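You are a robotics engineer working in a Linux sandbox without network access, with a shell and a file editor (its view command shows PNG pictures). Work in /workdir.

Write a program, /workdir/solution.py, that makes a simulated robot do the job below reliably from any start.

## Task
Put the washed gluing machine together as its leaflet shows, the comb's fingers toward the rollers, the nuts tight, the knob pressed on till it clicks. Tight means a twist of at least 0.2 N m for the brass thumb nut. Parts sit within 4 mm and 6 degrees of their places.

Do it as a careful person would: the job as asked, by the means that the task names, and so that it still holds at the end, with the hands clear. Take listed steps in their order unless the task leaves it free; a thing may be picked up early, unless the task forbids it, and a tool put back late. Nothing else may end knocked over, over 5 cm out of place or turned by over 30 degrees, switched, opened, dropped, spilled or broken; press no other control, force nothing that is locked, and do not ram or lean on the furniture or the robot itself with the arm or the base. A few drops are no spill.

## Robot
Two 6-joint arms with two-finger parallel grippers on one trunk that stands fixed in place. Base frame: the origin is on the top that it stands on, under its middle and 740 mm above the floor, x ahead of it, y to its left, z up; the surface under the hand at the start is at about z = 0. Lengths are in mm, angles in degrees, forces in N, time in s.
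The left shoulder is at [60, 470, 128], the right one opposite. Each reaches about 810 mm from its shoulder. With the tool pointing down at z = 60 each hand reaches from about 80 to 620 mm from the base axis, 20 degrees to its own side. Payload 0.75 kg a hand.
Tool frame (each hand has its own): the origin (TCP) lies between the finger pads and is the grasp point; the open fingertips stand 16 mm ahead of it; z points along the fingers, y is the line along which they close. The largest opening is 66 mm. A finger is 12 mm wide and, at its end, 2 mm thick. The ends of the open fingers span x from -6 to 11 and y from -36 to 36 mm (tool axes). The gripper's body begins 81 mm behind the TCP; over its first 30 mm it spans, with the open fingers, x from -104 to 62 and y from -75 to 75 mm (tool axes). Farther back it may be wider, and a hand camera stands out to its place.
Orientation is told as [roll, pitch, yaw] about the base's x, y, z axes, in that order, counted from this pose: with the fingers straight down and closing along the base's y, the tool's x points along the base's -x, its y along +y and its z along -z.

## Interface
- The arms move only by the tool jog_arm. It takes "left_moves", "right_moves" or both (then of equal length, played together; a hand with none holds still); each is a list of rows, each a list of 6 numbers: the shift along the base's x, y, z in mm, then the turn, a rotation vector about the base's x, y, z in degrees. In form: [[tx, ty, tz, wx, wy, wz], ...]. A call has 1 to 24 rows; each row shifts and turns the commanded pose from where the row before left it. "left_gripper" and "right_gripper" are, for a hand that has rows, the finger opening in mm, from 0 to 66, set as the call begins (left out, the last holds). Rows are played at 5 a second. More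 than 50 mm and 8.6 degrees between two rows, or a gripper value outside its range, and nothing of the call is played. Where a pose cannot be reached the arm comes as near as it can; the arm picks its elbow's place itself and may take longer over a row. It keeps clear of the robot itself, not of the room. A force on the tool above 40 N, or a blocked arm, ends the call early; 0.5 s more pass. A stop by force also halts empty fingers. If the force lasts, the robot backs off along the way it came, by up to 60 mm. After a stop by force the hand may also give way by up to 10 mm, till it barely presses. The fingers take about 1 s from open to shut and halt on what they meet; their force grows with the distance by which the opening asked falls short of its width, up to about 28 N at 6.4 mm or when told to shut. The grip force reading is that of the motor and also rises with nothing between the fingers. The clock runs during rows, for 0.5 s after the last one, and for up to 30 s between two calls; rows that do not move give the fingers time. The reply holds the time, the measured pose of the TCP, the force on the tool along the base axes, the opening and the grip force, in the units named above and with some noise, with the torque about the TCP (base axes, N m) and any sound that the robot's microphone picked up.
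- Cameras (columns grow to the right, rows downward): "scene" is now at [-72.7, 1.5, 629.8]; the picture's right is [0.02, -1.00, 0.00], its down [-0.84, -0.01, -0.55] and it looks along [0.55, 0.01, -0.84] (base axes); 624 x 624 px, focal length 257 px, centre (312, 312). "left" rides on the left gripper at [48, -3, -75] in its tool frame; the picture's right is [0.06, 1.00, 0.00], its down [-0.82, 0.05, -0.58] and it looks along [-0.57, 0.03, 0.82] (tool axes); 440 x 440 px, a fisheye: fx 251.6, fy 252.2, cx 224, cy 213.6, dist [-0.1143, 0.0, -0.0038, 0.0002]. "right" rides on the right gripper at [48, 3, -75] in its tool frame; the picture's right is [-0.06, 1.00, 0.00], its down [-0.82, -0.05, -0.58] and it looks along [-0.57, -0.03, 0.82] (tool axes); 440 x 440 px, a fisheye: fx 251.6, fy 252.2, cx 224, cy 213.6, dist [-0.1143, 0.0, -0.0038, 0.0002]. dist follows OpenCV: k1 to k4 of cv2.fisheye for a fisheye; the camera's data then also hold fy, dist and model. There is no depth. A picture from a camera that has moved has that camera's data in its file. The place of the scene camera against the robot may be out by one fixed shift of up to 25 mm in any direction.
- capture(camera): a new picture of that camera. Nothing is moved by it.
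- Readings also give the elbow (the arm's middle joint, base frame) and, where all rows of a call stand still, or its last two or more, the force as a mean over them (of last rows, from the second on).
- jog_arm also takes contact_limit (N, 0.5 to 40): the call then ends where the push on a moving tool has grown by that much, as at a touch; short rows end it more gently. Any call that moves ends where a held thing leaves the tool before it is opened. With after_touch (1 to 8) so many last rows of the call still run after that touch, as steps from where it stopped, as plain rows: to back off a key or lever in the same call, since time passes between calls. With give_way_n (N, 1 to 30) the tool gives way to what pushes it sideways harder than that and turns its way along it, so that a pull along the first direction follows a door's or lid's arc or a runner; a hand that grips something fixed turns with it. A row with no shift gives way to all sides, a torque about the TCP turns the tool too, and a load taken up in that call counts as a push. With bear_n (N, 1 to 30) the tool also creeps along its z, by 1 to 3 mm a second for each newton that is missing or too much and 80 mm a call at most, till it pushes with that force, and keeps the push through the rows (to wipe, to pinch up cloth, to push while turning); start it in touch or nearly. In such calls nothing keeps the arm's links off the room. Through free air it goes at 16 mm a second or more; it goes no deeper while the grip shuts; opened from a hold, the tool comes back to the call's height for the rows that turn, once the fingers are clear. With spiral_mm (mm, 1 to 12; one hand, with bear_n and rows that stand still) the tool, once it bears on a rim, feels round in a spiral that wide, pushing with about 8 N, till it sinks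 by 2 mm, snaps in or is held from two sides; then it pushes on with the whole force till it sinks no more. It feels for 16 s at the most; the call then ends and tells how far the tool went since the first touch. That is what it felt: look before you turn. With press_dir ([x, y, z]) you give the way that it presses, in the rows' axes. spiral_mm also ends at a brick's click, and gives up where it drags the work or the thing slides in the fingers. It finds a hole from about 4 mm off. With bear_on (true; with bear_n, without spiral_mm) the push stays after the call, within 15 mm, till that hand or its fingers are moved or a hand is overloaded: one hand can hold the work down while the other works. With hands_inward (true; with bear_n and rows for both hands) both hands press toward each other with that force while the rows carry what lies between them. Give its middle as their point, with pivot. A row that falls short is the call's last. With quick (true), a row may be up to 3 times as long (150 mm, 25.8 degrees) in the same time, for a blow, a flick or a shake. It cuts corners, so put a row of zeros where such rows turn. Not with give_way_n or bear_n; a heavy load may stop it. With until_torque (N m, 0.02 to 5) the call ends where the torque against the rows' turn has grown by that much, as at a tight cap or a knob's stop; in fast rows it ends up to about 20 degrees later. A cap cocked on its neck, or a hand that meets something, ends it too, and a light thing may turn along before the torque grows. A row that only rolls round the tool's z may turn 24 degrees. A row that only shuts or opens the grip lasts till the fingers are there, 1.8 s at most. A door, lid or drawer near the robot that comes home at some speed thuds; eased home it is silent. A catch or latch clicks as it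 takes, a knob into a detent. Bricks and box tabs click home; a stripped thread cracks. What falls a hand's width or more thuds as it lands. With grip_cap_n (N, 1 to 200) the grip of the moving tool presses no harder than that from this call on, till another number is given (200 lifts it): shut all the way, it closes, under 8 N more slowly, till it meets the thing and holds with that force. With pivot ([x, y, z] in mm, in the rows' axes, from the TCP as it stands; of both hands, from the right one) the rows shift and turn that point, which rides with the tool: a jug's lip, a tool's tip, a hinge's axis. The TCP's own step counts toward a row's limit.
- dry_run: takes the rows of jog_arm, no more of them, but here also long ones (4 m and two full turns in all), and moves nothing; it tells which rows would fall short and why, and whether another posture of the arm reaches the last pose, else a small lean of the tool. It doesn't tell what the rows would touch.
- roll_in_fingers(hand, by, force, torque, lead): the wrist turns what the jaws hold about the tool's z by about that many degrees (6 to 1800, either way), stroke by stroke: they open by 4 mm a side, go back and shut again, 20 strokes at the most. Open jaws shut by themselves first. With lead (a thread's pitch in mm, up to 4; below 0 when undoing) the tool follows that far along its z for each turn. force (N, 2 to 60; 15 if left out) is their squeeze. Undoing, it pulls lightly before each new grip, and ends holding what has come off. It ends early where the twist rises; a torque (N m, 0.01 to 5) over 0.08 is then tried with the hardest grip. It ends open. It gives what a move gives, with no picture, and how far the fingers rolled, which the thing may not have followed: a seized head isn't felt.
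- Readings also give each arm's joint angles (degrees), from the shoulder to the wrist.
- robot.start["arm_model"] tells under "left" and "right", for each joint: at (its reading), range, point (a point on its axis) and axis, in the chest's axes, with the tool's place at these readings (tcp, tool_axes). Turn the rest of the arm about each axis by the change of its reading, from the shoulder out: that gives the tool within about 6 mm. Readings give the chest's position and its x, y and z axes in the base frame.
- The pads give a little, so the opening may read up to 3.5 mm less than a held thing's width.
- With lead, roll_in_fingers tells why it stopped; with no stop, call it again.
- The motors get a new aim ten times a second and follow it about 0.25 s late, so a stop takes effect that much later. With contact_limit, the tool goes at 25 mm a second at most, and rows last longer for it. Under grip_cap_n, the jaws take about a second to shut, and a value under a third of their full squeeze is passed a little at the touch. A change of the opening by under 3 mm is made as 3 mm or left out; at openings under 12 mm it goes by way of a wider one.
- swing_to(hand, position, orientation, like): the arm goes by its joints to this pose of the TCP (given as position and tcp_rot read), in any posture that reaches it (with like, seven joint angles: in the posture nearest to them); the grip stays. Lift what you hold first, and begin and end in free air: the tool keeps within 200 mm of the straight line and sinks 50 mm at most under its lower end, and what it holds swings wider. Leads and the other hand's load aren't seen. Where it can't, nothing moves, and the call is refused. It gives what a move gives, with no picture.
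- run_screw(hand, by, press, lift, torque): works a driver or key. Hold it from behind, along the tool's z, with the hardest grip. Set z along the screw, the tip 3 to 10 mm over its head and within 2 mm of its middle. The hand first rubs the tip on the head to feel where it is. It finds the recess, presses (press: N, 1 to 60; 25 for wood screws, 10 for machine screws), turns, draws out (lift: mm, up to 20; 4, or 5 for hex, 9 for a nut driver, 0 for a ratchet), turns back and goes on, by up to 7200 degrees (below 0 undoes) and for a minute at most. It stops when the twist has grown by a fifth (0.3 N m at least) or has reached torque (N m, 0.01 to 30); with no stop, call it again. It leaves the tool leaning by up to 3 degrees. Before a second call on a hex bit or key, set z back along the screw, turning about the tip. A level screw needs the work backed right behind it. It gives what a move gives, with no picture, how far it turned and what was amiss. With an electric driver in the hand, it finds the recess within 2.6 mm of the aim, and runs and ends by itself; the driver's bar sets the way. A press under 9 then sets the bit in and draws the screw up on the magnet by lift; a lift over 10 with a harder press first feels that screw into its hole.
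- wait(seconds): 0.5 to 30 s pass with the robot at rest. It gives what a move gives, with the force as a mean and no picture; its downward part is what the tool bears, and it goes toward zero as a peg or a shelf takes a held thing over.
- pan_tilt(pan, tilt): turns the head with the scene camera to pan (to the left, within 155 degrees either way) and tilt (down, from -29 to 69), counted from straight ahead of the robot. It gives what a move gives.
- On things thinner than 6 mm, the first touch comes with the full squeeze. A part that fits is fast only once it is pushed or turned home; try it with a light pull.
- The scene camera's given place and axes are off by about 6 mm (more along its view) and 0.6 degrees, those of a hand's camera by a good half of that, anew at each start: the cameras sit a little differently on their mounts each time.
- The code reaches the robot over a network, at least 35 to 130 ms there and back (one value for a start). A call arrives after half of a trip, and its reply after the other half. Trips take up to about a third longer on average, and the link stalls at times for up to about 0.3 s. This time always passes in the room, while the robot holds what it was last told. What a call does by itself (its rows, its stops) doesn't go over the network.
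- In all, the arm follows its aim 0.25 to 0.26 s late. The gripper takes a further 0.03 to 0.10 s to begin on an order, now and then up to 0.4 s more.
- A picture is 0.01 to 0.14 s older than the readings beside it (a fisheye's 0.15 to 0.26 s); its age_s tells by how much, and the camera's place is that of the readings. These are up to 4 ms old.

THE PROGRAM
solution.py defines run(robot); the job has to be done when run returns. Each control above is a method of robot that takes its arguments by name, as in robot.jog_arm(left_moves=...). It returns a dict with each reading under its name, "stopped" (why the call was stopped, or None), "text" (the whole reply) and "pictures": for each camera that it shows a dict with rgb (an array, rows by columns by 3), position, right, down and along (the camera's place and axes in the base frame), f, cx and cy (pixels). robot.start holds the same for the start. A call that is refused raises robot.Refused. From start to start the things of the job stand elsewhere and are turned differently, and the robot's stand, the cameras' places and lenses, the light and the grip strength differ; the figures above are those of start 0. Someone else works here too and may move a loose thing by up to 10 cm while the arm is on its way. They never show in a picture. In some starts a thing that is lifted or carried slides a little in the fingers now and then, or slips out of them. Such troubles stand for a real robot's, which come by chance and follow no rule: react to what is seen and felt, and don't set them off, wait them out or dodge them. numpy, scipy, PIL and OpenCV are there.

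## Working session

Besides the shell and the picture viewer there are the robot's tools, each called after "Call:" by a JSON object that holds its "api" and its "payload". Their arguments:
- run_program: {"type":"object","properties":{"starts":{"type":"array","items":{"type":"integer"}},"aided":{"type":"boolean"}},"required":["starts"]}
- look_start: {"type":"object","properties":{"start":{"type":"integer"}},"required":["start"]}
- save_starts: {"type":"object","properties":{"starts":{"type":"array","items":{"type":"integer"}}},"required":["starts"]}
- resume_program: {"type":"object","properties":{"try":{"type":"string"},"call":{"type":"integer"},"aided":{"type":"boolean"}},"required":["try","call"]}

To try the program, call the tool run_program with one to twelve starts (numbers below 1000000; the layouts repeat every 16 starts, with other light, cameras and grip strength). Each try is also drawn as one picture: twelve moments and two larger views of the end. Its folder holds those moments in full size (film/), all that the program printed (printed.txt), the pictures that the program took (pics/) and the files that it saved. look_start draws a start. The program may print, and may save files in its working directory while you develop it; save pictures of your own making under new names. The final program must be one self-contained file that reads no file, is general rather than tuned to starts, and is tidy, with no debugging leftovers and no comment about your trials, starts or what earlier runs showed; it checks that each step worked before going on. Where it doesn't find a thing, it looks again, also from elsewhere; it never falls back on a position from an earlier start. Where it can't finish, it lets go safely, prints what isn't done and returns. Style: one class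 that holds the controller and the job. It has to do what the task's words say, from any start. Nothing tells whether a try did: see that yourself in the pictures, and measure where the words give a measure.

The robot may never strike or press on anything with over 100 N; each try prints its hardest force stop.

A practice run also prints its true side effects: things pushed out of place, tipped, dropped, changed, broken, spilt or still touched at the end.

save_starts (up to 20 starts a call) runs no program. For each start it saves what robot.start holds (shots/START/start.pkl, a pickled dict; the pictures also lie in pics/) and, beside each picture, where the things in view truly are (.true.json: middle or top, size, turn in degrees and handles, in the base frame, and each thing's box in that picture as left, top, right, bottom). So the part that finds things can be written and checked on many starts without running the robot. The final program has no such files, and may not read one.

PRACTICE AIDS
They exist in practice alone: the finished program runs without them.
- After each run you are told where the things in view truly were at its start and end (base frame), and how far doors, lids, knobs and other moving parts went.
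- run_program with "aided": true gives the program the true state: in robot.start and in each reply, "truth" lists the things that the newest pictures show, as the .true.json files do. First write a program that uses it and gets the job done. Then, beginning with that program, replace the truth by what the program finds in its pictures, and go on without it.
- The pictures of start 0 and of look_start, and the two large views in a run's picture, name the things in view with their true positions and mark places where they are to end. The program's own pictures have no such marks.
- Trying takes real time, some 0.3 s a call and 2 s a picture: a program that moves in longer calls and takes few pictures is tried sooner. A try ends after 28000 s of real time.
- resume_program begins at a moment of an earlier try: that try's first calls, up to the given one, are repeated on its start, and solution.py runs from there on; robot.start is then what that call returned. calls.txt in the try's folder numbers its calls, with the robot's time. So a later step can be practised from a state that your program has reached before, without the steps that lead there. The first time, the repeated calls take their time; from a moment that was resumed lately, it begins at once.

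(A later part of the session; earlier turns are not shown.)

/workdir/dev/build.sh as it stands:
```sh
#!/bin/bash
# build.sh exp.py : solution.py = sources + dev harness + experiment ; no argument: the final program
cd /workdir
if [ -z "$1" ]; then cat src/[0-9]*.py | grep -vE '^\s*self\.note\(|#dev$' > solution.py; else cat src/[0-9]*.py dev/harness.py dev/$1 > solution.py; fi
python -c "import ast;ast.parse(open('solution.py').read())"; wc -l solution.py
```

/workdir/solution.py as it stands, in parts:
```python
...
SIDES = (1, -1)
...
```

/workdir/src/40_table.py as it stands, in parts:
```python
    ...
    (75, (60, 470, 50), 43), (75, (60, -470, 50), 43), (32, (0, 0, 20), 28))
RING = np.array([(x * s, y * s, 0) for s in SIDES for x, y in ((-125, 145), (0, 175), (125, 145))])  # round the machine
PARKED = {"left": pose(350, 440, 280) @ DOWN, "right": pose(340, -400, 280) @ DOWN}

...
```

```bash
cd /workdir; cat src/50_control.py
```

```text
class Assembler:
    """The controller of both arms and the job that they do."""

    def __init__(self, robot):
        self.robot, self.reading = robot, robot.start
        self.arms = [Record(hand=hand, span=slice(3 + 18 * k, 21 + 18 * k), held=None, grasp=None, width=54,
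                            slack=np.zeros(6), trim=np.zeros(6), parked=False)
                     for k, hand in enumerate(("right", "left"))]
        # What is unknown: the frame's x, y and yaw, then for each arm its joints' offsets, their
        # give under weight and its camera's place.
        self.errors = np.zeros(39)
        self.doubt = np.diag(np.square(np.r_[25, 25, 3, np.tile(
            (1, 1, 1, 3, 3, 3.5, 0, .3, .3, .4, .4, 0, .5, .5, .9, .3, .3, .3), 2)]))
        self.loose, self.fitted, self.failures, self.tried, self.fallen = [], [], [], [], set()
        self.seen, self.bare, self.pale, self.clutter = np.zeros((4, *MAP_SIZE), bool)
        self.walls, self.worker, self.focus, self.clicked = None, None, np.zeros(3), False
        for arm in self.arms:
            arm.aim = self.motors(arm)
            arm.given = inverse(forward(arm.hand, arm.aim)) @ make_view(robot.start["pictures"][arm.hand]).pose

    # ------------------------------------------------------------------ where the arms are

    def motors(self, arm):
        read = self.reading
        return joints(arm.hand, pose(*read[arm.hand + "_position"], *read[arm.hand + "_tcp_rot"]) @ DOWN)

    def angles(self, arm):
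        return flexed(self.motors(arm), self.errors[arm.span]) + arm.trim

    def tool(self, arm):
        return forward(arm.hand, self.angles(arm))

    def gap(self, arm):
        return self.reading[arm.hand + "_finger_gap"]

    def by_distance(self, point):
        return sorted(self.arms, key=lambda arm: norm(point - SHOULDERS[arm.hand]))

    def machine(self, errors=None):
        x, y, yaw = (self.errors if errors is None else errors)[:3]
        return pose(x, y, yaw=yaw)

    # ------------------------------------------------------------------ moving

    def play(self, arm, aims, gap=None, halts=(), **options):
        """Send the arm's motors through these joint aims, one to a row.  Any stop but the halts is a setback."""
        aims = [confined(aim, AIM_RANGE) for aim in aims]
        if np.abs(np.diff([arm.aim] + aims, axis=0)).max() > 40:
            raise Setback(f"the {arm.hand} arm is at the end of its reach")
        if gap is not None:
            options[arm.hand + "_gripper"] = float(np.clip(gap, 0, 66))
        arm.parked = False
        while aims:
            batch = [arm.aim]
            while aims and len(batch) + len(more := list(in_rows(arm.hand, batch[-1], aims[0]))) <= 25:
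                batch, aims = batch + more, aims[1:]
            rows = [between(forward(arm.hand, a), forward(arm.hand, b)).tolist() for a, b in zip(batch, batch[1:])]
            try:
                self.reading = self.robot.jog_arm(**{arm.hand + "_moves": rows}, **options)
            except self.robot.Refused as refusal:
                raise Setback(f"a move was refused: {refusal}") from refusal
            for aim in batch[1:]:
                arm.aim, arm.slack = aim, np.clip(arm.slack + aim - arm.aim, -FRICTION, FRICTION)
            self.note('TEXT', arm.aim - self.motors(arm), [t for t in self.reading["text"].split('\n') if 'row' in t or 'measured' in t]) if ('measured' in self.reading["text"] or 'out of reach' in self.reading["text"]) and not self.reading["stopped"] or np.abs(arm.aim - self.motors(arm)).max() > 6 and not self.reading["stopped"] else None
            stopped = self.reading["stopped"] or ""
            self.clicked |= any(sound in str(self.reading.get("heard")) for sound in ("click", "snap"))
            self.note('SOUND', self.reading.get("heard")) if self.reading.get("heard") else None
            self.note('STOP', stopped[:90]) if stopped and 'torque' not in stopped else None
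            if stopped or any(word in self.reading["text"] for word in ("pose is now the measured", "out of reach")):
                self.anchor(arm)
            if arm.held and gap is None and ("left the tool" in stopped or self.gap(arm) < 0.9 * arm.width - 4):
                kind, arm.held, self.focus = arm.held, None, self.carried(arm)[:3, 3]
                self.fallen.add(kind.name)
                raise Setback(f"the {kind.name} slipped out of the {arm.hand} hand")
            if "meet the robot's body" in self.reading["text"]:
                stopped = "it would meet the robot's body"
            if stopped and not any(halt in stopped for halt in halts):
                raise Setback(f"the {arm.hand} arm was halted: {stopped}")

    def anchor(self, arm):
        """After a stop the robot takes the measured pose for its command."""
        arm.aim, arm.slack = self.motors(arm), np.zeros(6)

    def follow(self, arm, path, pace=30, rest=1, **options):
        """From free air, move through true joint angles at a pace in mm to a row, allowing for friction."""
        path = np.array([self.angles(arm), *path])
        dense = np.vstack([np.linspace(a, b, 12) for a, b in zip(path, path[1:])])
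        tools = [forward(arm.hand, q) for q in dense]
        steps = np.array([between(a, b) for a, b in zip(tools, tools[1:])])
        effort = np.maximum(norm(steps[:, :3]) / pace, norm(steps[:, 3:]) / 6.5)
        effort = np.r_[0, np.cumsum(np.maximum(effort, np.abs(np.diff(dense, axis=0)).max(1) / 9))]
        count = int(effort[-1]) + 1 + 2 * (effort[-1] > 1.5)
        speed = np.minimum(np.minimum(np.arange(count), np.arange(count)[::-1]) / 3 + 1 / 3, 1)
        aims, last, slack = [], path[0], arm.slack
        stray = (arm.aim - arm.trim - self.motors(arm))[2]  # large for a stretched elbow, and fades as it bends
        for done in np.cumsum(speed) / speed.sum() * effort[-1]:
            q = np.array([np.interp(done, effort, column) for column in dense.T])
            last, slack = q, np.clip(slack + 4 * (q - last), -FRICTION, FRICTION)
            faded = (stray - np.clip(stray, -2, 2)) * max(1 - (arm.aim[2] - stray / 2) / max(q[2], 1), 0)
            aims.append(q - path[0] + arm.aim - arm.slack + slack - faded * BENDING)
        self.play(arm, aims + aims[-1:] * rest, **options)

    def glide(self, arm, goal, pace=12, **options):
        """Move the tool along a straight line."""
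        start = self.tool(arm)
        step = between(start, goal)
        shares = np.linspace(0, 1, int(norm(step[:3]) / 15) + 2)[1:]
        self.follow(arm, [joints(arm.hand, moved(start, step * share)) for share in shares], pace, **options)

    def trace(self, arm, offsets, **options):
        """Take the command, unturned, through these offsets from where it is."""
        command = forward(arm.hand, arm.aim)
        self.play(arm, [joints(arm.hand, rigid(command[:3, :3], command[:3, 3] + offset))
                        for offset in offsets], **options)

    def shift(self, arm, offset, pace=5, **options):
        count = int(norm(offset) / pace) + 1
        self.trace(arm, np.outer(np.arange(1, count + 1) / count, offset), **options)

    def lift(self, arm, height):
        self.shift(arm, height * Z + 0.8 * min(height, 60) * off_feet(carry(self.tool(arm), TIP)), 8)

    def line_up(self, arm, goal, point, back, within=0.6):
        """Bring a point of the tool to where a pose has it, ready to go on straight against 'back'.

        Each try comes in by the same loop, which takes up the joints' slack in the same way, so
        that what it misses by can be made good in the next.
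        """
        out = unit((goal[:3, 3] - SHOULDERS[arm.hand]) * (1, 1, 0))
        aside = 6 * np.cross(Z, out) - 7 * out
        loop = np.outer((12, 12, 12, 12, 8, 4, 0), back) + np.outer((0, 1, 1, 0, 0, 0, 0), aside)
        for attempt in range(5):
            miss = carry(goal, point) - carry(self.tool(arm), point)
            turn = between(self.tool(arm), goal)[3:]
            if attempt and norm(np.cross(miss, back)) < within + 0.1 * attempt and abs(miss @ back) < 2.5:
                break
            if norm(miss) > 25:
                raise Setback(f"the {arm.hand} arm does not get to where it is sent")
            command = forward(arm.hand, arm.aim)
            if attempt == 1 and norm(turn) > 0.7:
                swing = carry(moved(command, np.r_[0, 0, 0, turn]), point) - carry(command, point)
                command = moved(command, np.r_[-swing, turn])
            self.play(arm, [joints(arm.hand, moved(command, np.r_[miss + offset, 0, 0, 0])) for offset in loop])
        self.note('line_up', attempt, miss, turn)

    def roll(self, arm, angle, pace=22, **options):
        """Turn the last joint alone, to this angle."""
        turn = angle - arm.aim[5]
        self.play(arm, list(np.linspace(arm.aim, np.r_[arm.aim[:5], angle], int(abs(turn) / pace) + 2)[1:]), **options)

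    def fingers(self, arm, gap, **options):
        self.play(arm, [arm.aim] * 2, gap, **options)

    # ------------------------------------------------------------------ keeping clear

    def standing(self):
        """Shapes and poses of the frame and of what has been fitted to it."""
        return [(FRAME, self.machine())] + [(part.kind.shape, self.machine() @ part.seat) for part in self.fitted]

    def terrain(self, skip=None):
        """Height maps of all that stands on the table: with a tight, a fair and a wide margin."""
        heights = np.float32(14 * cv2.morphologyEx(np.uint8(self.clutter), cv2.MORPH_OPEN, np.ones((9, 9))))
        for shape, place in self.standing() + [(p.kind.shape, p.pose) for p in self.loose if p is not skip]:
            stamp(heights, shape, place)
        tight, fair, wide = (cv2.dilate(heights, disc(margin)) for margin in (2, 6, 12))
        bare = cv2.morphologyEx(np.uint8(self.bare), cv2.MORPH_CLOSE, np.ones((15, 15)))
        bare[:, int(self.machine()[1, 3] + SPAN - 40 - MAP_CORNER[1]):] = 0
        space = cv2.distanceTransform(np.uint8(bare & (heights == 0) & (self.walls > 70)), cv2.DIST_L2, 5)
        return Record(tight=tight, fair=fair, wide=wide, walls=self.walls, space=space, tried=self.tried,
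                      errors={arm.hand: self.errors[arm.span] for arm in self.arms})

    def clearance(self, points):
        """How far these points are above what stands near them."""
        return (points[:, 2] - below(self.terrain().wide, points)).min()

    def body(self, arm, gap=None):
        """Points of the gripper and of what it holds, in tool axes."""
        points = hand_points(self.gap(arm) if gap is None else gap)
        if arm.held:
            points = np.vstack((points, carry(arm.grasp, arm.held.cloud)))
        return points

    def routes(self, arm, start, goal):
        """Outlines of ways to a pose.  A small part goes round the open machine rather than across it."""
        def beside(corner):
            offset = carry(self.machine(), corner) - (goal @ arm.grasp)[:3, 3]
            return np.r_[joints(arm.hand, pose(*offset[:2]) @ goal)[:5], end[5]]

        end = joints(arm.hand, goal)
        aheads = np.outer((0, 0.3), (end - start) * (1, 0, 0, 0, 0, 1))
        routes = [Record(stops=(start + ahead, end - ahead), share=share, radii=radii, cost=0) for ahead, share, radii
                  in itertools.product(aheads, (1, 0.35), ((0, 600), (300, 460), (370, 370), (290, 290)))]
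        if not arm.held or max(arm.held.plan) > 100:
            return routes
        ring = np.array([beside(corner) for corner in RING])
        routes += [Record(stops=np.roll(ring[::way], first, 0)[:count], share=1, radii=(0, 600))
                   for count, way, first in itertools.product((1, 2, 3, 4), SIDES, range(len(ring))) if count + way]
        for route in routes:
            path = [start, *(raised(arm.hand, q, TIP[None], 0, route.radii) for q in route.stops), end]
            track = np.array([(inverse(self.machine()) @ forward(arm.hand, q) @ arm.grasp)[:2, 3] for q in fine(path)])
            route.cost = norm(np.diff(track, axis=0)) @ (0.15 + 2 * (np.abs(track[1:]) < (85, 120)).all(1))
        return sorted(routes, key=lambda route: route.cost)

    def find_way(self, arm, goal, gap=None):
        """A path of joint angles through free air to a pose, over whatever lies in between; or None."""
        def rooms(path, heights):
            return np.array([room(arm.hand, q, points, heights, terrain.walls) for q in fine(path)])

        terrain = self.terrain()
        points = np.vstack([self.body(arm, g) for g in {self.gap(arm), self.gap(arm) if gap is None else gap}])
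        start, end = self.angles(arm), joints(arm.hand, goal)
        ends = [rooms((q, q), terrain.wide)[0] for q in (start, end)]
        best = np.inf, None
        for route, height in itertools.product(self.routes(arm, start, goal), (0, 100, 170, 210, 260)):
            if route.cost > best[0]:
                break
            first, last = (raised(arm.hand, q, points, route.share * height) for q in (start, end))
            path = [start, first, *(raised(arm.hand, q, points, height, route.radii) for q in route.stops), last, end]
            lack = np.maximum(18 - rooms(path, terrain.wide), 0)
            if (cost := lack @ lack + height / 2 + route.cost) < best[0]:
                margins = rooms(path, terrain.tight)
                if margins.min() >= min(0, margins[0] - 3):
                    best = cost, path[1:]
            if best[1] and lack.max() <= max(18 - min(ends), 0) < 12:
                break
        return best[1]

    def travel(self, arm, goal, gap=None, path=None):
        """Take the tool to a pose, with the other arm out of the way."""
        for other in self.arms:
            if other is not arm and goal is not PARKED[arm.hand]:
                self.park(other)
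        path = path or self.find_way(arm, goal, gap)
        if path is None:
            raise Setback(f"no free way for the {arm.hand} arm")
        self.follow(arm, path, 24 if arm.held else 34, rest=2, gap=gap)
        arm.trim = np.zeros(6)

    def park(self, arm):
        if not arm.parked:
            self.travel(arm, PARKED[arm.hand])
            arm.parked = True

    # ------------------------------------------------------------------ looking

    def camera(self, arm, errors, motors):
        mount = arm.mount @ twist(errors[arm.span][12:])
        return forward(arm.hand, flexed(motors, errors[arm.span])) @ mount

    def look(self, arm, lost=False):
        """A hand camera's view.  Where the frame shows in it, it also teaches the calibration."""
        mount = arm.mount @ twist(self.errors[arm.span][12:])
        view = make_view(self.robot.capture(camera=arm.hand)["pictures"][arm.hand], (mount, self.gap(arm)), arm.mat)
        motors = joints(arm.hand, view.pose @ inverse(arm.given))
        view.pose = self.camera(arm, self.errors, motors)
        view.motors = motors  #dev
        others = self.standing()[1:] + [(part.kind.shape, part.pose) for part in self.loose]
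        if arm.held:
            others.append((arm.held.shape, view.pose @ inverse(mount) @ arm.grasp))

        def apparent(errors):
            return view.pose @ inverse(self.camera(arm, errors, motors)) @ self.machine(errors)

        machine = self.machine()
        slopes = np.zeros((6, len(self.errors)))
        for k in np.r_[0:3, arm.span]:
            slopes[:, k] = between(machine, apparent(self.errors + 0.01 * np.eye(len(self.errors))[k])) / 0.01
        jitter = slopes[:, arm.span][:, 12:] * (0.5, 0.5, 0.5, 0.12, 0.12, 0.12)
        doubt = slopes @ self.doubt @ slopes.T + jitter @ jitter.T
        fit = fit_edges(view, FRAME, machine, doubt, others, (9, 6, 4, 2.5))
        if lost and fit.score < 0.6:
            fit = find_frame(view, machine, doubt)
        view.fit = fit  #dev
        view.sees_frame = fit.length > 60 and fit.score > 0.45
        if view.sees_frame:
            gain = self.doubt @ slopes.T @ np.linalg.inv(doubt)
            left = np.linalg.inv(fit.information / 2 + np.linalg.inv(doubt))
            self.errors = self.errors + gain @ between(machine, fit.pose)
            self.doubt = self.doubt - gain @ (doubt - left) @ gain.T
            view.pose = self.machine() @ inverse(fit.pose) @ view.pose
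        view.machine = self.machine()
        view.tool = view.pose @ inverse(arm.mount @ twist(self.errors[arm.span][12:]))
        arm.trim = joints(arm.hand, view.tool) - flexed(motors, self.errors[arm.span])
        return view

    def look_at(self, arm, point, distance, yaw=0, pitch=0, lost=False):
        """View a point from about this distance, with the hand turned as nearly so as can be."""
        terrain, points = self.terrain(), self.body(arm, 66)
        sight = arm.mount[:3, 3] + distance * spin(1, -13)[:, 2]
        out = point - SHOULDERS[arm.hand]
        lean = np.r_[unit(out[:2]) @ spin(2, -90)[:2, :2].T, 0]
        for tilt, turn in sorted(itertools.product((0, 12, 24, 36, 48, -12, -24, -36), range(-180, 180, 30)),
                                 key=lambda pair: abs(pair[0]) + abs(pair[1]) / 3):
            tool = twist(np.r_[0, 0, 0, lean * tilt]) @ pose(pitch=pitch, yaw=yaw + turn) @ DOWN
            tool[:3, 3] = point - tool[:3, :3] @ sight
            q = joints(arm.hand, tool)
            if in_range(q) and room(arm.hand, q, points, terrain.wide, terrain.walls) > 20:
                path = self.find_way(arm, tool, 66)
                if path is not None:
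                    self.travel(arm, tool, 66, path)
                    return self.look(arm, lost)
        return None

    def chart(self, view, parts=None):
        """Note where a view shows the bare table, walls, and things other than these parts."""
        rows, columns = np.indices(np.array(MAP_SIZE) // 2) * 2 + 0.5
        points = np.stack((rows + MAP_CORNER[0], columns + MAP_CORNER[1], 0 * rows), -1)
        places, slant = project(view, points), norm(points - view.pose[:3, 3]) / view.pose[2, 3]

        def charted(mask, most=2.2):
            return np.kron(sample(mask, places) & (slant < most), np.ones((2, 2), bool))

        green = np.any([view.free & False] + blobs(view.tints == MAT, 400), 0)
        self.seen |= charted(view.tints > BURNT)
        self.bare |= charted(green)
        self.pale |= charted(np.isin(view.tints, (PALE, DIM)))
        self.walls = wall_distance(self.pale & ~self.bare | ~self.seen, self.bare, self.machine())
        if parts is not None:
            known = np.any([silhouette(view, shape, place, 4) for shape, place in self.standing() + parts], 0)
            self.clutter &= ~charted(view.tints == MAT)
            self.clutter |= charted((view.tints > MAT) & ~known, 1.25)

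    def scan(self, view, centre, radius, kinds=KINDS):
        """Bring the list of loose parts up to date round a place.  Gives what this view shows there."""
        def rank(part):
            return (part.quality - 0.7) * part.shown * math.sqrt(part.scale)

        middle_y = self.machine()[1, 3]
        view.walled = below(self.walls, on_level(view, np.indices(view.free.shape[::-1]).T, 0)) < 0
        known = [part for part in self.loose if norm(part.pose[:2, 3] - centre[:2]) < radius]
        fits = [fit for fit in find_parts(view, kinds, centre, radius, self.standing(), self.fallen, known)
                if on_table(carry(fit.pose, fit.kind.cloud), self.walls) and fit.pose[1, 3] < middle_y + SPAN]
        news = list(fits)
        for part in list(self.loose):
            now = judge(view, part.kind, Record(pose=part.pose, score=0, length=0))
            rivals = [fit for fit in news if clash(fit, now, self.fallen) or fit.kind is part.kind
                      and norm(fit.pose[:3, 3] - part.pose[:3, 3]) < 0.5 * min(fit.kind.plan) + 10]
            gone = now.shown > 0.7 and now.inner < -0.35 and norm(part.pose[:2, 3] - centre[:2]) < radius
            if gone or any(rank(fit) > 0.8 * rank(part) for fit in rivals):
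                self.loose = [other for other in self.loose if other is not part]
            else:
                news = [fit for fit in news if not any(fit is rival for rival in rivals)]
        self.loose += news
        self.chart(view, [(part.kind.shape, part.pose) for part in self.loose + fits])
        return fits

    def survey(self, distance=290, yaw=0, kinds=KINDS):
        """Look the table over for loose parts."""
        middle_y = self.machine()[1, 3]
        ticks = np.arange(0, 640, 30), np.arange(-600, middle_y + SPAN - 20, 30), 10.
        spots = np.stack(np.meshgrid(*ticks), -1).reshape(-1, 3)
        inward = np.abs(carry(inverse(self.machine()), spots)[:, :2]) - (60, 110)
        spots = spots[[on_table(spot[None], self.walls) for spot in spots] & (inward > 0).any(1)]
        for arm in self.arms[::-1]:
            while True:
                mine = spots[(spots[:, 1] > middle_y + 60) == (arm.hand == "left")]
                crowd = (np.abs(mine[:, None] - spots) < (0.3 * distance, 0.5 * distance, 1)).all(2).sum(1)
                if not len(mine) or crowd.max() < 3:
                    break
                point = mine[crowd.argmax()]
                view = self.look_at(arm, point, distance, yaw)
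                done = norm(spots - point) < 50
                if view:
                    self.scan(view, point, 0.75 * distance, kinds)
                    glare = np.any([~view.free] + blobs(view.tints == BURNT, 2500), 0)
                    clear = cv2.erode(np.uint8(~glare), disc(18)) & view.open
                    done |= (norm(spots - point) < 0.7 * distance) & (sample(clear, project(view, spots)) > 0)
                spots = spots[~done]

    def spot_frame(self):
        """Find the frame with the head's camera, turning the head if it isn't in sight."""
        picture = self.robot.start["pictures"]["scene"]
        for pan, tilt in ((0, 50), (25, 55), (-25, 55), (0, 35), (0, 65)):
            view = make_view(picture)
            for red in blobs(cv2.dilate(np.uint8(view.tints == RED), disc(2)), 500)[:1]:
                guess = pose(*on_level(view, middle(red), 25)[:2])
                fit = find_frame(view, guess, spread((20, 20, 20, 1.5, 1.5, 6)))
                self.note('FRAME', fit.score, fit.length)
                if fit.score > 0.3:
                    self.errors[:2] = self.focus[:2] = fit.pose[:2, 3]
                    view.pose = self.machine() @ inverse(fit.pose) @ view.pose
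                    return self.chart(view)
            self.robot.pan_tilt(pan=pan, tilt=tilt)
            picture = self.robot.capture(camera="scene")["pictures"]["scene"]
        raise Setback("the machine's frame is not seen")

    def get_bearings(self):
        """Find the frame and the free table, calibrate both arms on the frame, and look for the parts."""
        for arm in self.arms:
            view = make_view(self.robot.start["pictures"][arm.hand])
            arm.mat = view.mat
            arm.mount = fit_fingers(view, arm.given, self.robot.start[arm.hand + "_finger_gap"])
        if self.walls is None:
            self.spot_frame()
        for arm, side in zip(self.arms, (-1, 1)):
            sightings = 0
            for distance, yaw, pitch, y in ((320, 0, 0, 30), (300, -70, -15, 20), (250, 30, 0, 80), (330, -60, -35, 0)):
                point = carry(self.machine(), np.array((0, side * y, 20)))
                if view := self.look_at(arm, point, distance, side * yaw, pitch, lost=True):
                    self.chart(view)
                    sightings += view.sees_frame
            if sightings < 2:
                raise Setback(f"the {arm.hand} hand does not see the frame")
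        self.survey()
```

```bash
cd /workdir; sed -n 1,270p src/60_handle.py
```

```text
    # ------------------------------------------------------------------ taking and leaving parts

    def refit(self, view, kind, place):
        """The exact pose of a part that should lie here."""
        fit = fit_edges(view, kind.shape, place, rest_doubt(view, kind, place, 3, 4, 3), self.standing())
        self.note('refit', fit.score, between(place, fit.pose))
        if fit.score < 0.4:
            raise Setback(f"the {kind.name} does not lie where it was seen")
        return nearest(kind, fit.pose, place)

    def forget(self, kind, point):
        self.loose = [part for part in self.loose if part.kind is not kind or norm(part.pose[:3, 3] - point) > 20]

    def give_up_on(self, part):
        """Drop a sighting that led nowhere, so that the part is looked for anew."""
        self.focus = part.pose[:3, 3]
        self.failures.append(self.focus)
        self.fallen.add(part.kind.name)
        self.forget(part.kind, self.focus)

    def grab(self, arm, kind, place):
        """With the open hand near a part, close in on it by sight, grip it and lift it."""
        grasp = arm.hold.grasp
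        goal = righted(kind, place) @ inverse(grasp)
        self.glide(arm, backed(goal, arm.hold.clear + 4))
        for within in (1.4, 1.4, 2, 3):
            self.line_up(arm, backed(goal, arm.hold.clear), TIP, -goal[:3, 2], 0.9)
            place = self.refit(self.look(arm), kind, place)
            goal = righted(kind, place) @ inverse(grasp)
            if norm(np.cross(carry(goal, TIP) - carry(self.tool(arm), TIP), goal[:3, 2])) < within:
                break
        else:
            raise Setback(f"the fingers do not line up with the {kind.name}")
        for least in (0, 1.5):
            depth = between(self.tool(arm), goal)[:3] @ goal[:3, 2]
            if depth > least:
                self.shift(arm, depth * goal[:3, 2], contact_limit=25)
        found = inverse(self.tool(arm)) @ goal @ grasp
        self.note('miss', between(found, grasp))
        self.fingers(arm, 0)
        self.note('gap', self.gap(arm), self.reading[arm.hand + '_grasp_force'])
        if not arm.width - 4.5 < self.gap(arm) < arm.width + 2:
            raise Setback(f"the fingers did not close on the {kind.name}")
        self.forget(kind, place[:3, 3])
        arm.held, arm.grasp = kind, pose(found[0, 3] - grasp[0, 3], 0, found[2, 3] - grasp[2, 3]) @ grasp
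        self.lift(arm, 60)
        if not self.watch(arm):
            raise Setback(f"the {kind.name} is not seen in the fingers")
        return place

    def take(self, part, plan):
        """Pick a part up as planned and give the arm; None if a close look shows that it lies otherwise."""
        kind, planned = part.kind, nearest(part.kind, part.pose, plan.pick @ plan.hold.grasp)
        arm = next(arm for arm in self.arms if arm.hand == plan.hand)
        self.worker, self.focus = arm, part.pose[:3, 3]
        arm.hold, arm.width, arm.origin = plan.hold, plan.hold.width, planned
        try:
            self.travel(arm, backed(plan.pick, 50), min(arm.width + plan.spare, 66))
            view = self.look(arm)
            places = [nearest(kind, fit.pose @ pose(yaw=yaw), planned) for fit in self.scan(view, self.focus, 70)
                      if fit.kind is kind for yaw in (0, 180 * (kind in ENDED))]
            self.note('scan', [between(planned, p) for p in places[::2]])
            place = next((place for place in places if gap_between(kind, planned, place) < 16), planned)
            if place is planned and not any(other is part for other in self.loose):
                return None
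            arm.origin = self.grab(arm, kind, self.refit(view, kind, place))
        except Setback:
            self.tried.append(plan.pick)
            self.give_up_on(part)
            raise
        return arm

    def watch(self, arm):
        """Look, and find how the part sits in the fingers.  Gives whether it is seen there."""
        view = self.look(arm)
        before = arm.grasp  #dev
        arm.grasp, fit = fit_held(view, arm.held, arm.grasp, arm.width, self.standing())
        self.note('hold %.2f %d' % (fit.score, fit.length), between(before, arm.grasp), 'frame %.2f %d' % (view.fit.score, view.fit.length))
        return fit.score > 0.35

    def carried(self, arm):
        return self.tool(arm) @ arm.grasp

    def let_go(self, arm, spare=6, height=45, aside=0):
        """Open the fingers a little and draw them off upward; wider still, lest they drag a light part up."""
        self.fingers(arm, arm.width + spare)
        arm.held, closing = None, self.tool(arm)[:3, 1]
        up = unit(Z - closing[2] * closing) if abs(closing[2]) > 0.3 else Z
        self.shift(arm, 6 * up + aside)
        self.shift(arm, (height - 6) * up, 8, gap=arm.width + max(spare, 14 * (arm.width < 28)))

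    def set_down(self, arm, place):
        """Leave the part on the table, to be taken anew."""
        kind = arm.held
        try:
            self.travel(arm, lifted(place, 45) @ inverse(arm.grasp))
            self.watch(arm)
            self.glide(arm, lifted(place, 12) @ inverse(arm.grasp))
            depth = min(self.carried(arm)[2, 3] - place[2, 3] + 3, carry(self.tool(arm), HAND_BODY)[:, 2].min())
            self.shift(arm, -depth * Z, 3, contact_limit=25, halts=("was asked",))
        except Setback:
            self.tried.append(place @ inverse(arm.grasp))
            raise
        self.note('set', between(place, self.carried(arm)), self.reading[arm.hand + '_contact_force'])
        self.focus = np.r_[self.carried(arm)[:2, 3], place[2, 3]]
        self.let_go(arm)
        self.loose.append(Record(kind=kind, pose=rigid(place[:3, :3], self.focus), quality=1.1, shown=1, scale=1))
        self.scan(self.look(arm), self.focus, 70)

    def put_back(self, arm, place):
        """Leave the part in this pose if its hold allows that, else elsewhere on the table."""
        home = make_site(arm.held, place, 6, self.terrain())
        self.set_down(arm, plan_return(arm.hand, arm.held, arm.grasp, arm.width + 6, home))

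    def trust(self, part):
        return part.quality - 0.3 * sum(norm(part.pose[:3, 3] - point) < 20 for point in self.failures)

    def candidates(self, kind):
        """The most trustworthy sightings of a kind, as many as there are such parts still to fit."""
        left = kind.count - sum(step.kind is kind for step in self.fitted)
        return sorted((part for part in self.loose if part.kind is kind), key=self.trust, reverse=True)[:left]

    def find_end(self, kind):
        """Look at the knob or the brass roller so that its ends, which differ little, can be told apart."""
        distance, turn, pitch, shown = (150, 90, -20, bore_shown) if kind is KNOB else (240, 0, 0, stub_shown)
        for part in self.candidates(kind):
            self.focus, best, surety = part.pose[:3, 3], None, 0
            yaw = (heading_of(part.pose) + turn + 90) % 180 - 90
            for arm, back in itertools.product(self.by_distance(self.focus), (0, 180)):
                view = self.look_at(arm, self.focus, distance, yaw + back, pitch)
                fits = [fit for fit in self.scan(view, self.focus, 70) if fit.kind is kind] if view else []
                if fits and abs(lead := shown(view, fits[0].pose)) > surety:
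                    best, surety = fits[0], abs(lead)
                    best.pose = best.pose @ pose(yaw=180 * (lead < 0))
                    self.note('END', lead, best.pose[:3, 1])
                if surety > 0.25 or view and not fits:
                    break
            if best:
                self.loose = [other for other in self.loose if other.kind is not kind] + [best]
                return
            self.give_up_on(part)
        raise Setback(f"the ends of the {kind.name} are not seen")

    def choose(self, kind, goal):
        """The part of a kind that is best brought to a goal, and the plan for its first move."""
        parts = self.candidates(kind)
        for spare in (12, 6):
            starts = [make_site(kind, righted(kind, part.pose), spare, self.terrain(part)) for part in parts]
            for planner, enough in ((plan_direct, DETOUR + 10), (plan_route, np.inf), (plan_shunt, np.inf)):
                plans = [planner(start, goal) for start in starts]
                for part, plan in sorted(zip(parts, plans), key=lambda pair: pair[1].cost):
                    if plan.cost < enough:
                        plan.spare = spare
                        return part, plan
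        for part in parts:
            self.give_up_on(part)
        raise Setback(f"no {kind.name} is seen within reach")

    def fetch(self, step):
        """Get the part for a step into a hand in a hold that suits its seat.  Gives the arm."""
        kind = step.kind
        for _ in range(7):
            if kind in ENDED:
                self.find_end(kind)
            heights = (np.array((step.gate + 10, step.hover)) - step.room) * step.back[2]
            place = lifted(self.machine() @ step.seat, step.room)
            farther = self.by_distance(place[:3, 3])[1].hand if step.seat[1, 3] and len(self.fitted) > 2 else None
            goal = make_site(kind, place, 5, self.terrain(), step.lean, heights, step.room - step.drop, farther)
            part, plan = self.choose(kind, goal)
            self.note('PLAN', kind.name, plan.hand, plan.cost, plan.end is goal, part.pose[:3, 3], 'tool z', plan.pick[:3, 2], 'x', plan.pick[:3, 0])
            arm = self.take(part, plan)
            if arm and plan.end is goal:
                arm.seat = nearest(kind, step.seat, inverse(self.machine()) @ plan.place)
                arm.stance = plan.place @ inverse(plan.hold.grasp)
                return arm
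            if arm:
                (self.put_back if self.swung(arm) else self.set_down)(arm, plan.place)
            elif kind in self.missing():
                self.search(kind)
        raise Setback(f"the {kind.name} cannot be got into a good hold")

    # ------------------------------------------------------------------ putting parts in

    def shortfall(self, step, place):
        """By how much the highest corner of a part in this pose stands off its seat."""
        place, cloud = inverse(self.machine()) @ place, step.kind.cloud
        return ((carry(place, cloud) - carry(nearest(step.kind, step.seat, place), cloud)) @ step.back).max()

    def over(self, arm, step, height, offset=0):
        """The tool's pose with the part this far short of its seat."""
        place = moved(arm.seat, np.r_[height * step.back + offset, 0, 0, 0])
        return self.machine() @ place @ inverse(arm.grasp)

    def swung(self, arm):
        return norm(between(arm.hold.grasp, arm.grasp)[3:]) > 13

    def check_hold(self, arm):
        if self.swung(arm):
            raise Setback(f"the {arm.held.name} has swung round in the fingers")

    def approach(self, arm, step):
        """Carry the part to a little short of its gate."""
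        self.check_hold(arm)
        self.focus = (self.machine() @ step.seat)[:3, 3]
        self.travel(arm, self.over(arm, step, step.hover))
        self.watch(arm)
        self.check_hold(arm)
        self.glide(arm, self.over(arm, step, step.gate + 9))
        self.watch(arm)

    def peck(self, arm, step, offset):
        """Line the part up just short of its gates and try it.  Gives whether it passed."""
        self.check_hold(arm)
        foot = carry(arm.grasp, (step.kind.cloud @ arm.seat[2, :3]).min() * arm.seat[2, :3])
        self.line_up(arm, self.over(arm, step, step.gate + 4.5, offset), foot, Z)
        way = np.zeros(3)
        for gate in step.gates:
            goal = self.over(arm, step, max(gate - 8, -3))
            stroke = (carry(goal, foot) - carry(self.tool(arm), foot)) * Z
            self.shift(arm, stroke, 3.5)
            way -= stroke
            for rubbed in (False, True):
                self.watch(arm)
                self.note('PECK', rubbed, offset, between(self.machine() @ arm.seat, self.carried(arm)), 'short', self.shortfall(step, self.carried(arm)) - gate, self.reading[arm.hand + '_contact_force'])
                if self.shortfall(step, self.carried(arm)) < gate - step.past:
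                    break
                if rubbed or not step.rub:
                    self.shift(arm, way, 8)
                    return False
                self.rub(arm)
        return True

    def rub(self, arm):
        """Work the hand to and fro, so that a part that has caught on an edge slides off it."""
        out = unit((self.tool(arm)[:3, 3] - SHOULDERS[arm.hand]) * (1, 1, 0))
        soft = math.sin(math.radians(min(arm.aim[2], 90))) ** 2  # a stretched arm is stiff along its length
        self.trace(arm, np.outer((3, 6, 7, 4, 1, -2, -5, -7, -7, -4, -1, 2, 5, 6, 3, 0), soft * out)
                   + np.outer((2, 4, 5, 5, 5, 4, 2, 0, -2, -4, -5, -5, -4, -2, 0, 0), np.cross(Z, out)))

    def insert(self, arm, step):
        """Get the part past its gates, by trying it at spots round where it is seen to go."""
        for k in range(14):
            turn = step.misses % 22 * (k > 0)
            if self.peck(arm, step, 0.55 * math.sqrt(max(turn - 1, 0)) * spin(2, 137.5 * turn) @ Y):
                return
            step.misses += 1
        raise Setback(f"the {step.kind.name} does not go in")

    def lower(self, arm, step):
        """Bring the part home from its gate."""
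        for attempt in range(4):
            short = self.shortfall(step, self.carried(arm)) - step.drop
            if short < step.slack + min(attempt, 2):
                return
            if attempt < 2:
                self.shift(arm, -Z * (short + (0 if step.drop else 2)), 6)
            elif attempt == 2:
                self.rub(arm)
            self.watch(arm)
            self.note('LOW', between(self.machine() @ arm.seat, self.carried(arm)), 'short', self.shortfall(step, self.carried(arm)), self.reading[arm.hand + '_contact_force'])
        raise Setback(f"the {step.kind.name} does not go home")

    def put_in(self, arm, step):
        """Leave a part in its seat."""
        self.insert(arm, step)
        self.lower(arm, step)
        if step.nudge.any():
            self.shift(arm, step.nudge)
        self.let_go(arm, aside=-0.7 * step.nudge)
```

```bash
cd /workdir; sed -n 271,530p src/60_handle.py
```

```text
    def mount(self, arm, step):
        """Bring the held part to its seat.  If it leaves the hand there, it counts as on until it is looked at."""
        finish = self.start_nut if step.kind is NUT else self.start_knob if step.kind is KNOB else self.put_in
        arrived = False
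        try:
            self.approach(arm, step)
            arrived = True
            finish(arm, step)
        except Setback:
            self.tried += [arm.stance] * (arm.held is not None)
            raise
        finally:
            self.fitted += [step] * (arrived and arm.held is None)

    def locate(self, step, enough):
        """The pose of the last part and how far it is off.  Unless a view shows it near enough to its place,
        the middle one of three views counts.  It may not be there at all."""
        arm, found = self.worker, []
        stances = [None] * (max(step.kind.plan) < 100) + [(210, 0, -15), (170, 60, -25), (170, -60, -25)]
        for stance in stances[:3]:
            view = self.look_at(arm, (self.machine() @ step.seat)[:3, 3], *stance) if stance else self.look(arm)
            place = self.machine() @ arm.seat
            if view and (seen := fit_seated(view, step, place, self.standing()[:-1])) is not None:
                miss = between(place, seen)
                found.append((seen, max(norm(miss[:3]), 0.8 * norm(miss[3:]), abs(self.shortfall(step, seen)))))
                self.note('CHECK', between(place, seen), self.shortfall(step, seen))
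                if found[-1][1] < enough:
                    return found[-1]
        if not found:
            self.fitted.pop()
            self.fallen.add(step.kind.name)
            raise Setback(f"the {step.kind.name} is not seen in its place")
        return sorted(found, key=lambda pair: pair[1])[(len(found) - 1) // 2]

    def inspect(self, step):
        """See that the last part sits well in its place; if not, take it out and put it in again."""
        arm, (found, error) = self.worker, self.locate(step, 3.2)
        if error < 4:
            return
        self.fitted.pop()
        try:
            self.travel(arm, backed(found @ inverse(arm.hold.grasp), 50), min(arm.width + 8, 66))
            self.grab(arm, step.kind, self.refit(self.look(arm), step.kind, found))
        finally:
            self.fitted += [step] * (arm.held is None)
        self.mount(arm, step)
        raise Setback(f"the {step.kind.name} sat badly and was put in anew")

    # ------------------------------------------------------------------ the nuts

    def wrist_twist(self, arm):
        """The torque that the last joint works against, clockwise from above."""
        return -forward(arm.hand, self.motors(arm))[:3, 2] @ self.reading[arm.hand + "_moment"]

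    def stroke(self, arm):
        """Turn a nut on quickly, as far as the wrist goes.  Gives whether it turned freely."""
        self.roll(arm, STROKE, until_torque=0.15, halts=("torque", "left the tool"))
        return not self.reading["stopped"]

    def draw_up(self, arm, enough):
        """Turn a nut on in small steps.  Gives the highest twist that lasted for two of them."""
        twists, peak = [self.wrist_twist(arm)], 0
        while arm.aim[5] < STROKE + 8 and len(twists) < 16 and peak < enough:
            self.roll(arm, arm.aim[5] + 5, halts=("left the tool",))
            twists.append(self.wrist_twist(arm))
            peak = max(peak, np.mean(twists[-2:]))
            if norm(self.reading[arm.hand + "_contact_force"]) > 28:  # held off its middle, it pushes the hand aside
                break
        self.note('TWIST', enough, np.array(twists))
        return peak

    def start_nut(self, arm, step):
        """Put a nut on its stud and turn it into the thread."""
        self.insert(arm, step)
        arm.held = None
        self.stroke(arm)
        self.let_go(arm, 16, 18)

    def regrip(self, arm, step):
        """Turn the wrist back above a nut, and take it anew, well clear of the cap bar."""
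        def grip():
            upright = (pose(yaw=heading_of(self.tool(arm))) @ DOWN)[:3, :3]
            return rigid(upright, (self.machine() @ step.seat)[:3, 3] + 0.5 * Z - upright @ NUT_PAD)

        if gap_between(NUT, self.tool(arm), lifted(grip(), 18)) > 14:
            self.travel(arm, lifted(grip(), 50), arm.width + 16)
            self.look(arm)
            self.glide(arm, lifted(grip(), 20))
        self.roll(arm, -STROKE)
        self.look(arm)
        goal = grip()
        self.line_up(arm, lifted(goal, 8), NUT_PAD, Z, 1)
        self.shift(arm, Z * (goal[2, 3] - self.tool(arm)[2, 3]))
        self.fingers(arm, 0)
        if self.gap(arm) < 12:
            self.fitted.pop()
            self.fallen.add(NUT.name)
        if not arm.width - 4.5 < self.gap(arm) < arm.width + 2:
            raise Setback("the nut is not on its stud")

    def tighten(self, step):
        """Run a nut down in quick strokes until it resists, then draw it up slowly, measuring the twist."""
        arm, idle, twists = self.worker, [0.1], [0]
        for _ in range(18):
            self.regrip(arm, step)
            if twists[-1] < TIGHT / 2 and self.stroke(arm):
                idle.append(self.wrist_twist(arm))
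            else:
                friction = np.median(idle)
                self.note('IDLE', len(idle), friction)
                twists.append(self.draw_up(arm, friction + 1.45 * TIGHT) - friction)
            self.let_go(arm, 16, 18)
            if max(twists) > max(1.55 - 0.15 * sum(np.array(twists) > TIGHT), 1.05) * TIGHT:
                return self.shift(arm, 30 * Z, 8)
        raise Setback("the nut does not come tight")

    # ------------------------------------------------------------------ the knob

    def start_knob(self, arm, step):
        """Set the knob against the shaft's end and feel round for the bore."""
        self.clicked = False
        for k in range(5):
            self.check_hold(arm)
            offset = spin(1, 90 * k) @ Z * 1.5 * (k > 0)
            self.line_up(arm, self.over(arm, step, step.gate + 3, offset), carry(arm.grasp, 14 * Y), step.back)
            self.play(arm, [arm.aim] * 3, halts=("",), bear_n=12, spiral_mm=4, press_dir=(-step.back).tolist())
            self.anchor(arm)
            self.watch(arm)
            miss = between(self.machine() @ arm.seat, self.carried(arm))[:3]
            self.note('FEEL', miss)
            if miss @ step.back < step.gate - 5 and norm(np.cross(miss, step.back)) < 4:
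                return self.let_go(arm)
            self.shift(arm, step.back * (step.gate + 12 - miss @ step.back))
            self.watch(arm)
        raise Setback("the knob does not go on the shaft")

    def press_home(self, step):
        """Push on the knob's face with the shut fingertips, harder and harder until it clicks."""
        self.locate(step, np.inf)
        if self.clicked:
            return
        corner, face = np.array((8.7, 0, TIP[2])), (self.machine() @ step.seat)[:3, 3] + 14 * step.back
        site, options = Record(terrain=self.terrain(), heights=(0, 0), sink=0, twist=200), []
        for arm, lean, yaw in itertools.product(self.arms, (60, 50, 40, 30), (0, 15, -15)):
            turn = (pose(roll=lean, yaw=yaw) @ pose(yaw=-90) @ DOWN)[:3, :3]
            tool = rigid(turn, face + 14 * step.back - turn @ corner)
            options.append((stance_cost(arm.hand, tool, 0, site) - 1.1 * lean_cost(tool) + abs(yaw) / 5, arm, tool))
        cost, arm, tool = min(options, key=lambda option: option[0])
        if cost == np.inf:
            raise Setback("there is no room to press the knob")
        self.note('PRESS', arm.hand, tool[:3, 2], cost)
        self.travel(arm, moved(tool, np.r_[15 * step.back, 0, 0, 0]), 20)
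        self.look(arm)
        self.fingers(arm, 0)
        self.line_up(arm, tool, corner, step.back, 1)
        self.shift(arm, -17 * step.back, 4)
        touch = arm.aim
        for force in (8, 14, 19, 24, 28, 32):
            aim = touch + giving(arm.hand, self.motors(arm), corner, -force * step.back)
            self.play(arm, list(np.linspace(arm.aim, aim, 5)[1:]) + [aim] * 2)
            self.note('push', force, self.reading[arm.hand + '_contact_force'], carry(self.tool(arm), corner) - face, self.clicked)
            if self.clicked:
                break
        self.play(arm, list(np.linspace(arm.aim, touch, 8)[1:]))
        self.shift(arm, 30 * step.back, 8)
        if not self.clicked:
            raise Setback("the knob does not click")

    # ------------------------------------------------------------------ the job

    def missing(self):
        sure = [part for part in self.loose if self.trust(part) > 0.9] + self.fitted
        return [kind for kind in KINDS if sum(part.kind is kind for part in sure) < kind.count]

    def search(self, kind):
        """Look for a part that is missing: where the work was, round that place, then all over the table."""
        for k in range(7):
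            if k and kind not in self.missing():
                return
            point = (self.focus + spin(2, 150 * k) @ X * (110 * (k > 0))) * (1, 1, 0)
            for arm in self.by_distance(point):
                if view := self.look_at(arm, point, 260, 40 * (k % 3 - 1) * (k > 0)):
                    self.scan(view, point, 160)
                    break
        self.fallen.add(kind.name)
        self.survey(240, 60 * len(self.failures) % 180 - 60, self.missing())

    def free_hands(self):
        """After a setback: put back what a hand still holds, and draw the hands off the work."""
        for arm in self.arms:
            if arm.held:
                if arm.held is KNOB:
                    self.shift(arm, -20 * Y)
                depth = -self.clearance(carry(self.carried(arm), arm.held.cloud))
                self.lift(arm, np.clip(depth + 20, 0, 150))
                self.watch(arm)
                self.put_back(arm, arm.origin)
            elif not arm.parked:
                self.fingers(arm, np.clip(self.gap(arm) + 6, arm.width + 6, 66))
                depth = -self.clearance(carry(self.tool(arm), self.body(arm)))
                self.shift(arm, -np.clip(depth + 55, 0, 30) * self.tool(arm)[:3, 2], 8)

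    def persist(self, action, kind=None):
        """Try an action until it works, clearing up and looking again after a setback.  Gives whether it did."""
        for attempt in range(10):
            try:
                if attempt:
                    self.free_hands()
                if attempt and kind:
                    self.search(kind)
                action()
                return True
            except (Setback, ValueError, IndexError, cv2.error) as setback:
                print(f"Setback: {setback}.")
                self.note('SETBACK', setback, self.where(setback))
        return False

    def do(self, number):
        """One step of the leaflet: put the part on, unless it is on already, and make sure of it."""
        step = STEPS[number]
        if len(self.fitted) == number:
            self.mount(self.fetch(step), step)
        (self.tighten if step.kind is NUT else self.press_home if step.kind is KNOB else self.inspect)(step)

    def unload(self):
        """The last resort for a part that cannot be put back: lower it to what is beneath, and let go."""
        for arm in self.arms:
            if arm.held:
                lowest = carry(self.carried(arm), arm.held.cloud)[:, 2].min()
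                self.shift(arm, -Z * min(lowest, 115), contact_limit=10, halts=("",))
                self.let_go(arm)

    def withdraw(self):
        for arm in sorted(self.arms, key=lambda arm: arm is not self.worker):
            self.park(arm)

    def assemble(self):
        """The whole job.  Gives the numbers of the steps that are not done."""
        undone = list(range(len(STEPS)))
        if not self.persist(self.get_bearings):
            return undone
        for number, step in enumerate(STEPS):
            if self.persist(functools.partial(self.do, number), step.kind):
                undone.remove(number)
            elif not self.persist(self.free_hands) or len(self.fitted) == number:
                break
        with contextlib.suppress(Setback):
            self.unload()
        self.persist(self.withdraw)
        return undone


def run(robot):
    undone = Assembler(robot).assemble()
    for number in undone:
        print(f"Not done: step {number + 1}, the {STEPS[number].kind.name}.")
    if not undone:
        print("The gluing machine is put together.")
```

```bash
cd /workdir; cp -r src src_bak13; dev/build.sh; awk 'length>120{print FILENAME": "FNR": "length}' solution.py; grep -n -E "note\(|#dev|truth|open\(|pickle|print\(" solution.py; python -m pyflakes solution.py 2>&1 | head; python - <<'E'
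import ast,re
src=open('solution.py').read()
t=ast.parse(src)
names=[]
for n in ast.walk(t):
    if isinstance(n,(ast.FunctionDef,ast.ClassDef)): names.append(n.name)
for n in t.body:
    if isinstance(n,ast.Assign):
        for x in n.targets:
            for y in ast.walk(x):
                if isinstance(y,ast.Name): names.append(y.id)
for n in set(names):
    if len(re.findall(r'\b'+n+r'\b',src))<2: print('unused',n)
# attributes stored but never read
st,ld=set(),set()
for n in ast.walk(t):
    if isinstance(n,ast.Attribute):
        (st if isinstance(n.ctx,ast.Store) else ld).add(n.attr)
    if isinstance(n,ast.Call) and getattr(n.func,'id','')=='Record':
        st|={k.arg for k in n.keywords}
print('stored only',st-ld)
# unused args/locals
for f in ast.walk(t):
    if isinstance(f,ast.FunctionDef):
        loads={n.id for n in ast.walk(f) if isinstance(n,ast.Name) and isinstance(n.ctx,ast.Load)}
        stores={n.id for n in ast.walk(f) if isinstance(n,ast.Name) and isinstance(n.ctx,ast.Store)}|{a.arg for a in f.args.args}
        u=stores-loads-{'_','self'}
        if u: print(f.name,u)
E
```

```text
2152 solution.py
2109:                print(f"Setback: {setback}.")
2150:        print(f"Not done: step {number + 1}, the {STEPS[number].kind.name}.")
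2152:        print("The gluing machine is put together.")
python3.13: No module named pyflakes
unused __init__
stored only set()
```

```bash
cd /workdir; python - <<'E'
p='src/40_table.py'
s=open(p).read()
old='RING = np.array([(x * s, y * s, 0) for s in SIDES for x, y in ((-125, 145), (0, 175), (125, 145))])  # round the machine\n'
new='RING = np.array(  # the corners of a way round the machine\n    [(x * s, y * s, 0) for s in SIDES for x, y in ((-125, 145), (0, 175), (125, 145))])\n'
assert old in s
open(p,'w').write(s.replace(old,new))
E
dev/build.sh; cp solution.py solution_final_ctx14a.py; md5sum solution.py
```

```text
2153 solution.py
f127549e112132039487862a3373d21a  solution.py
```

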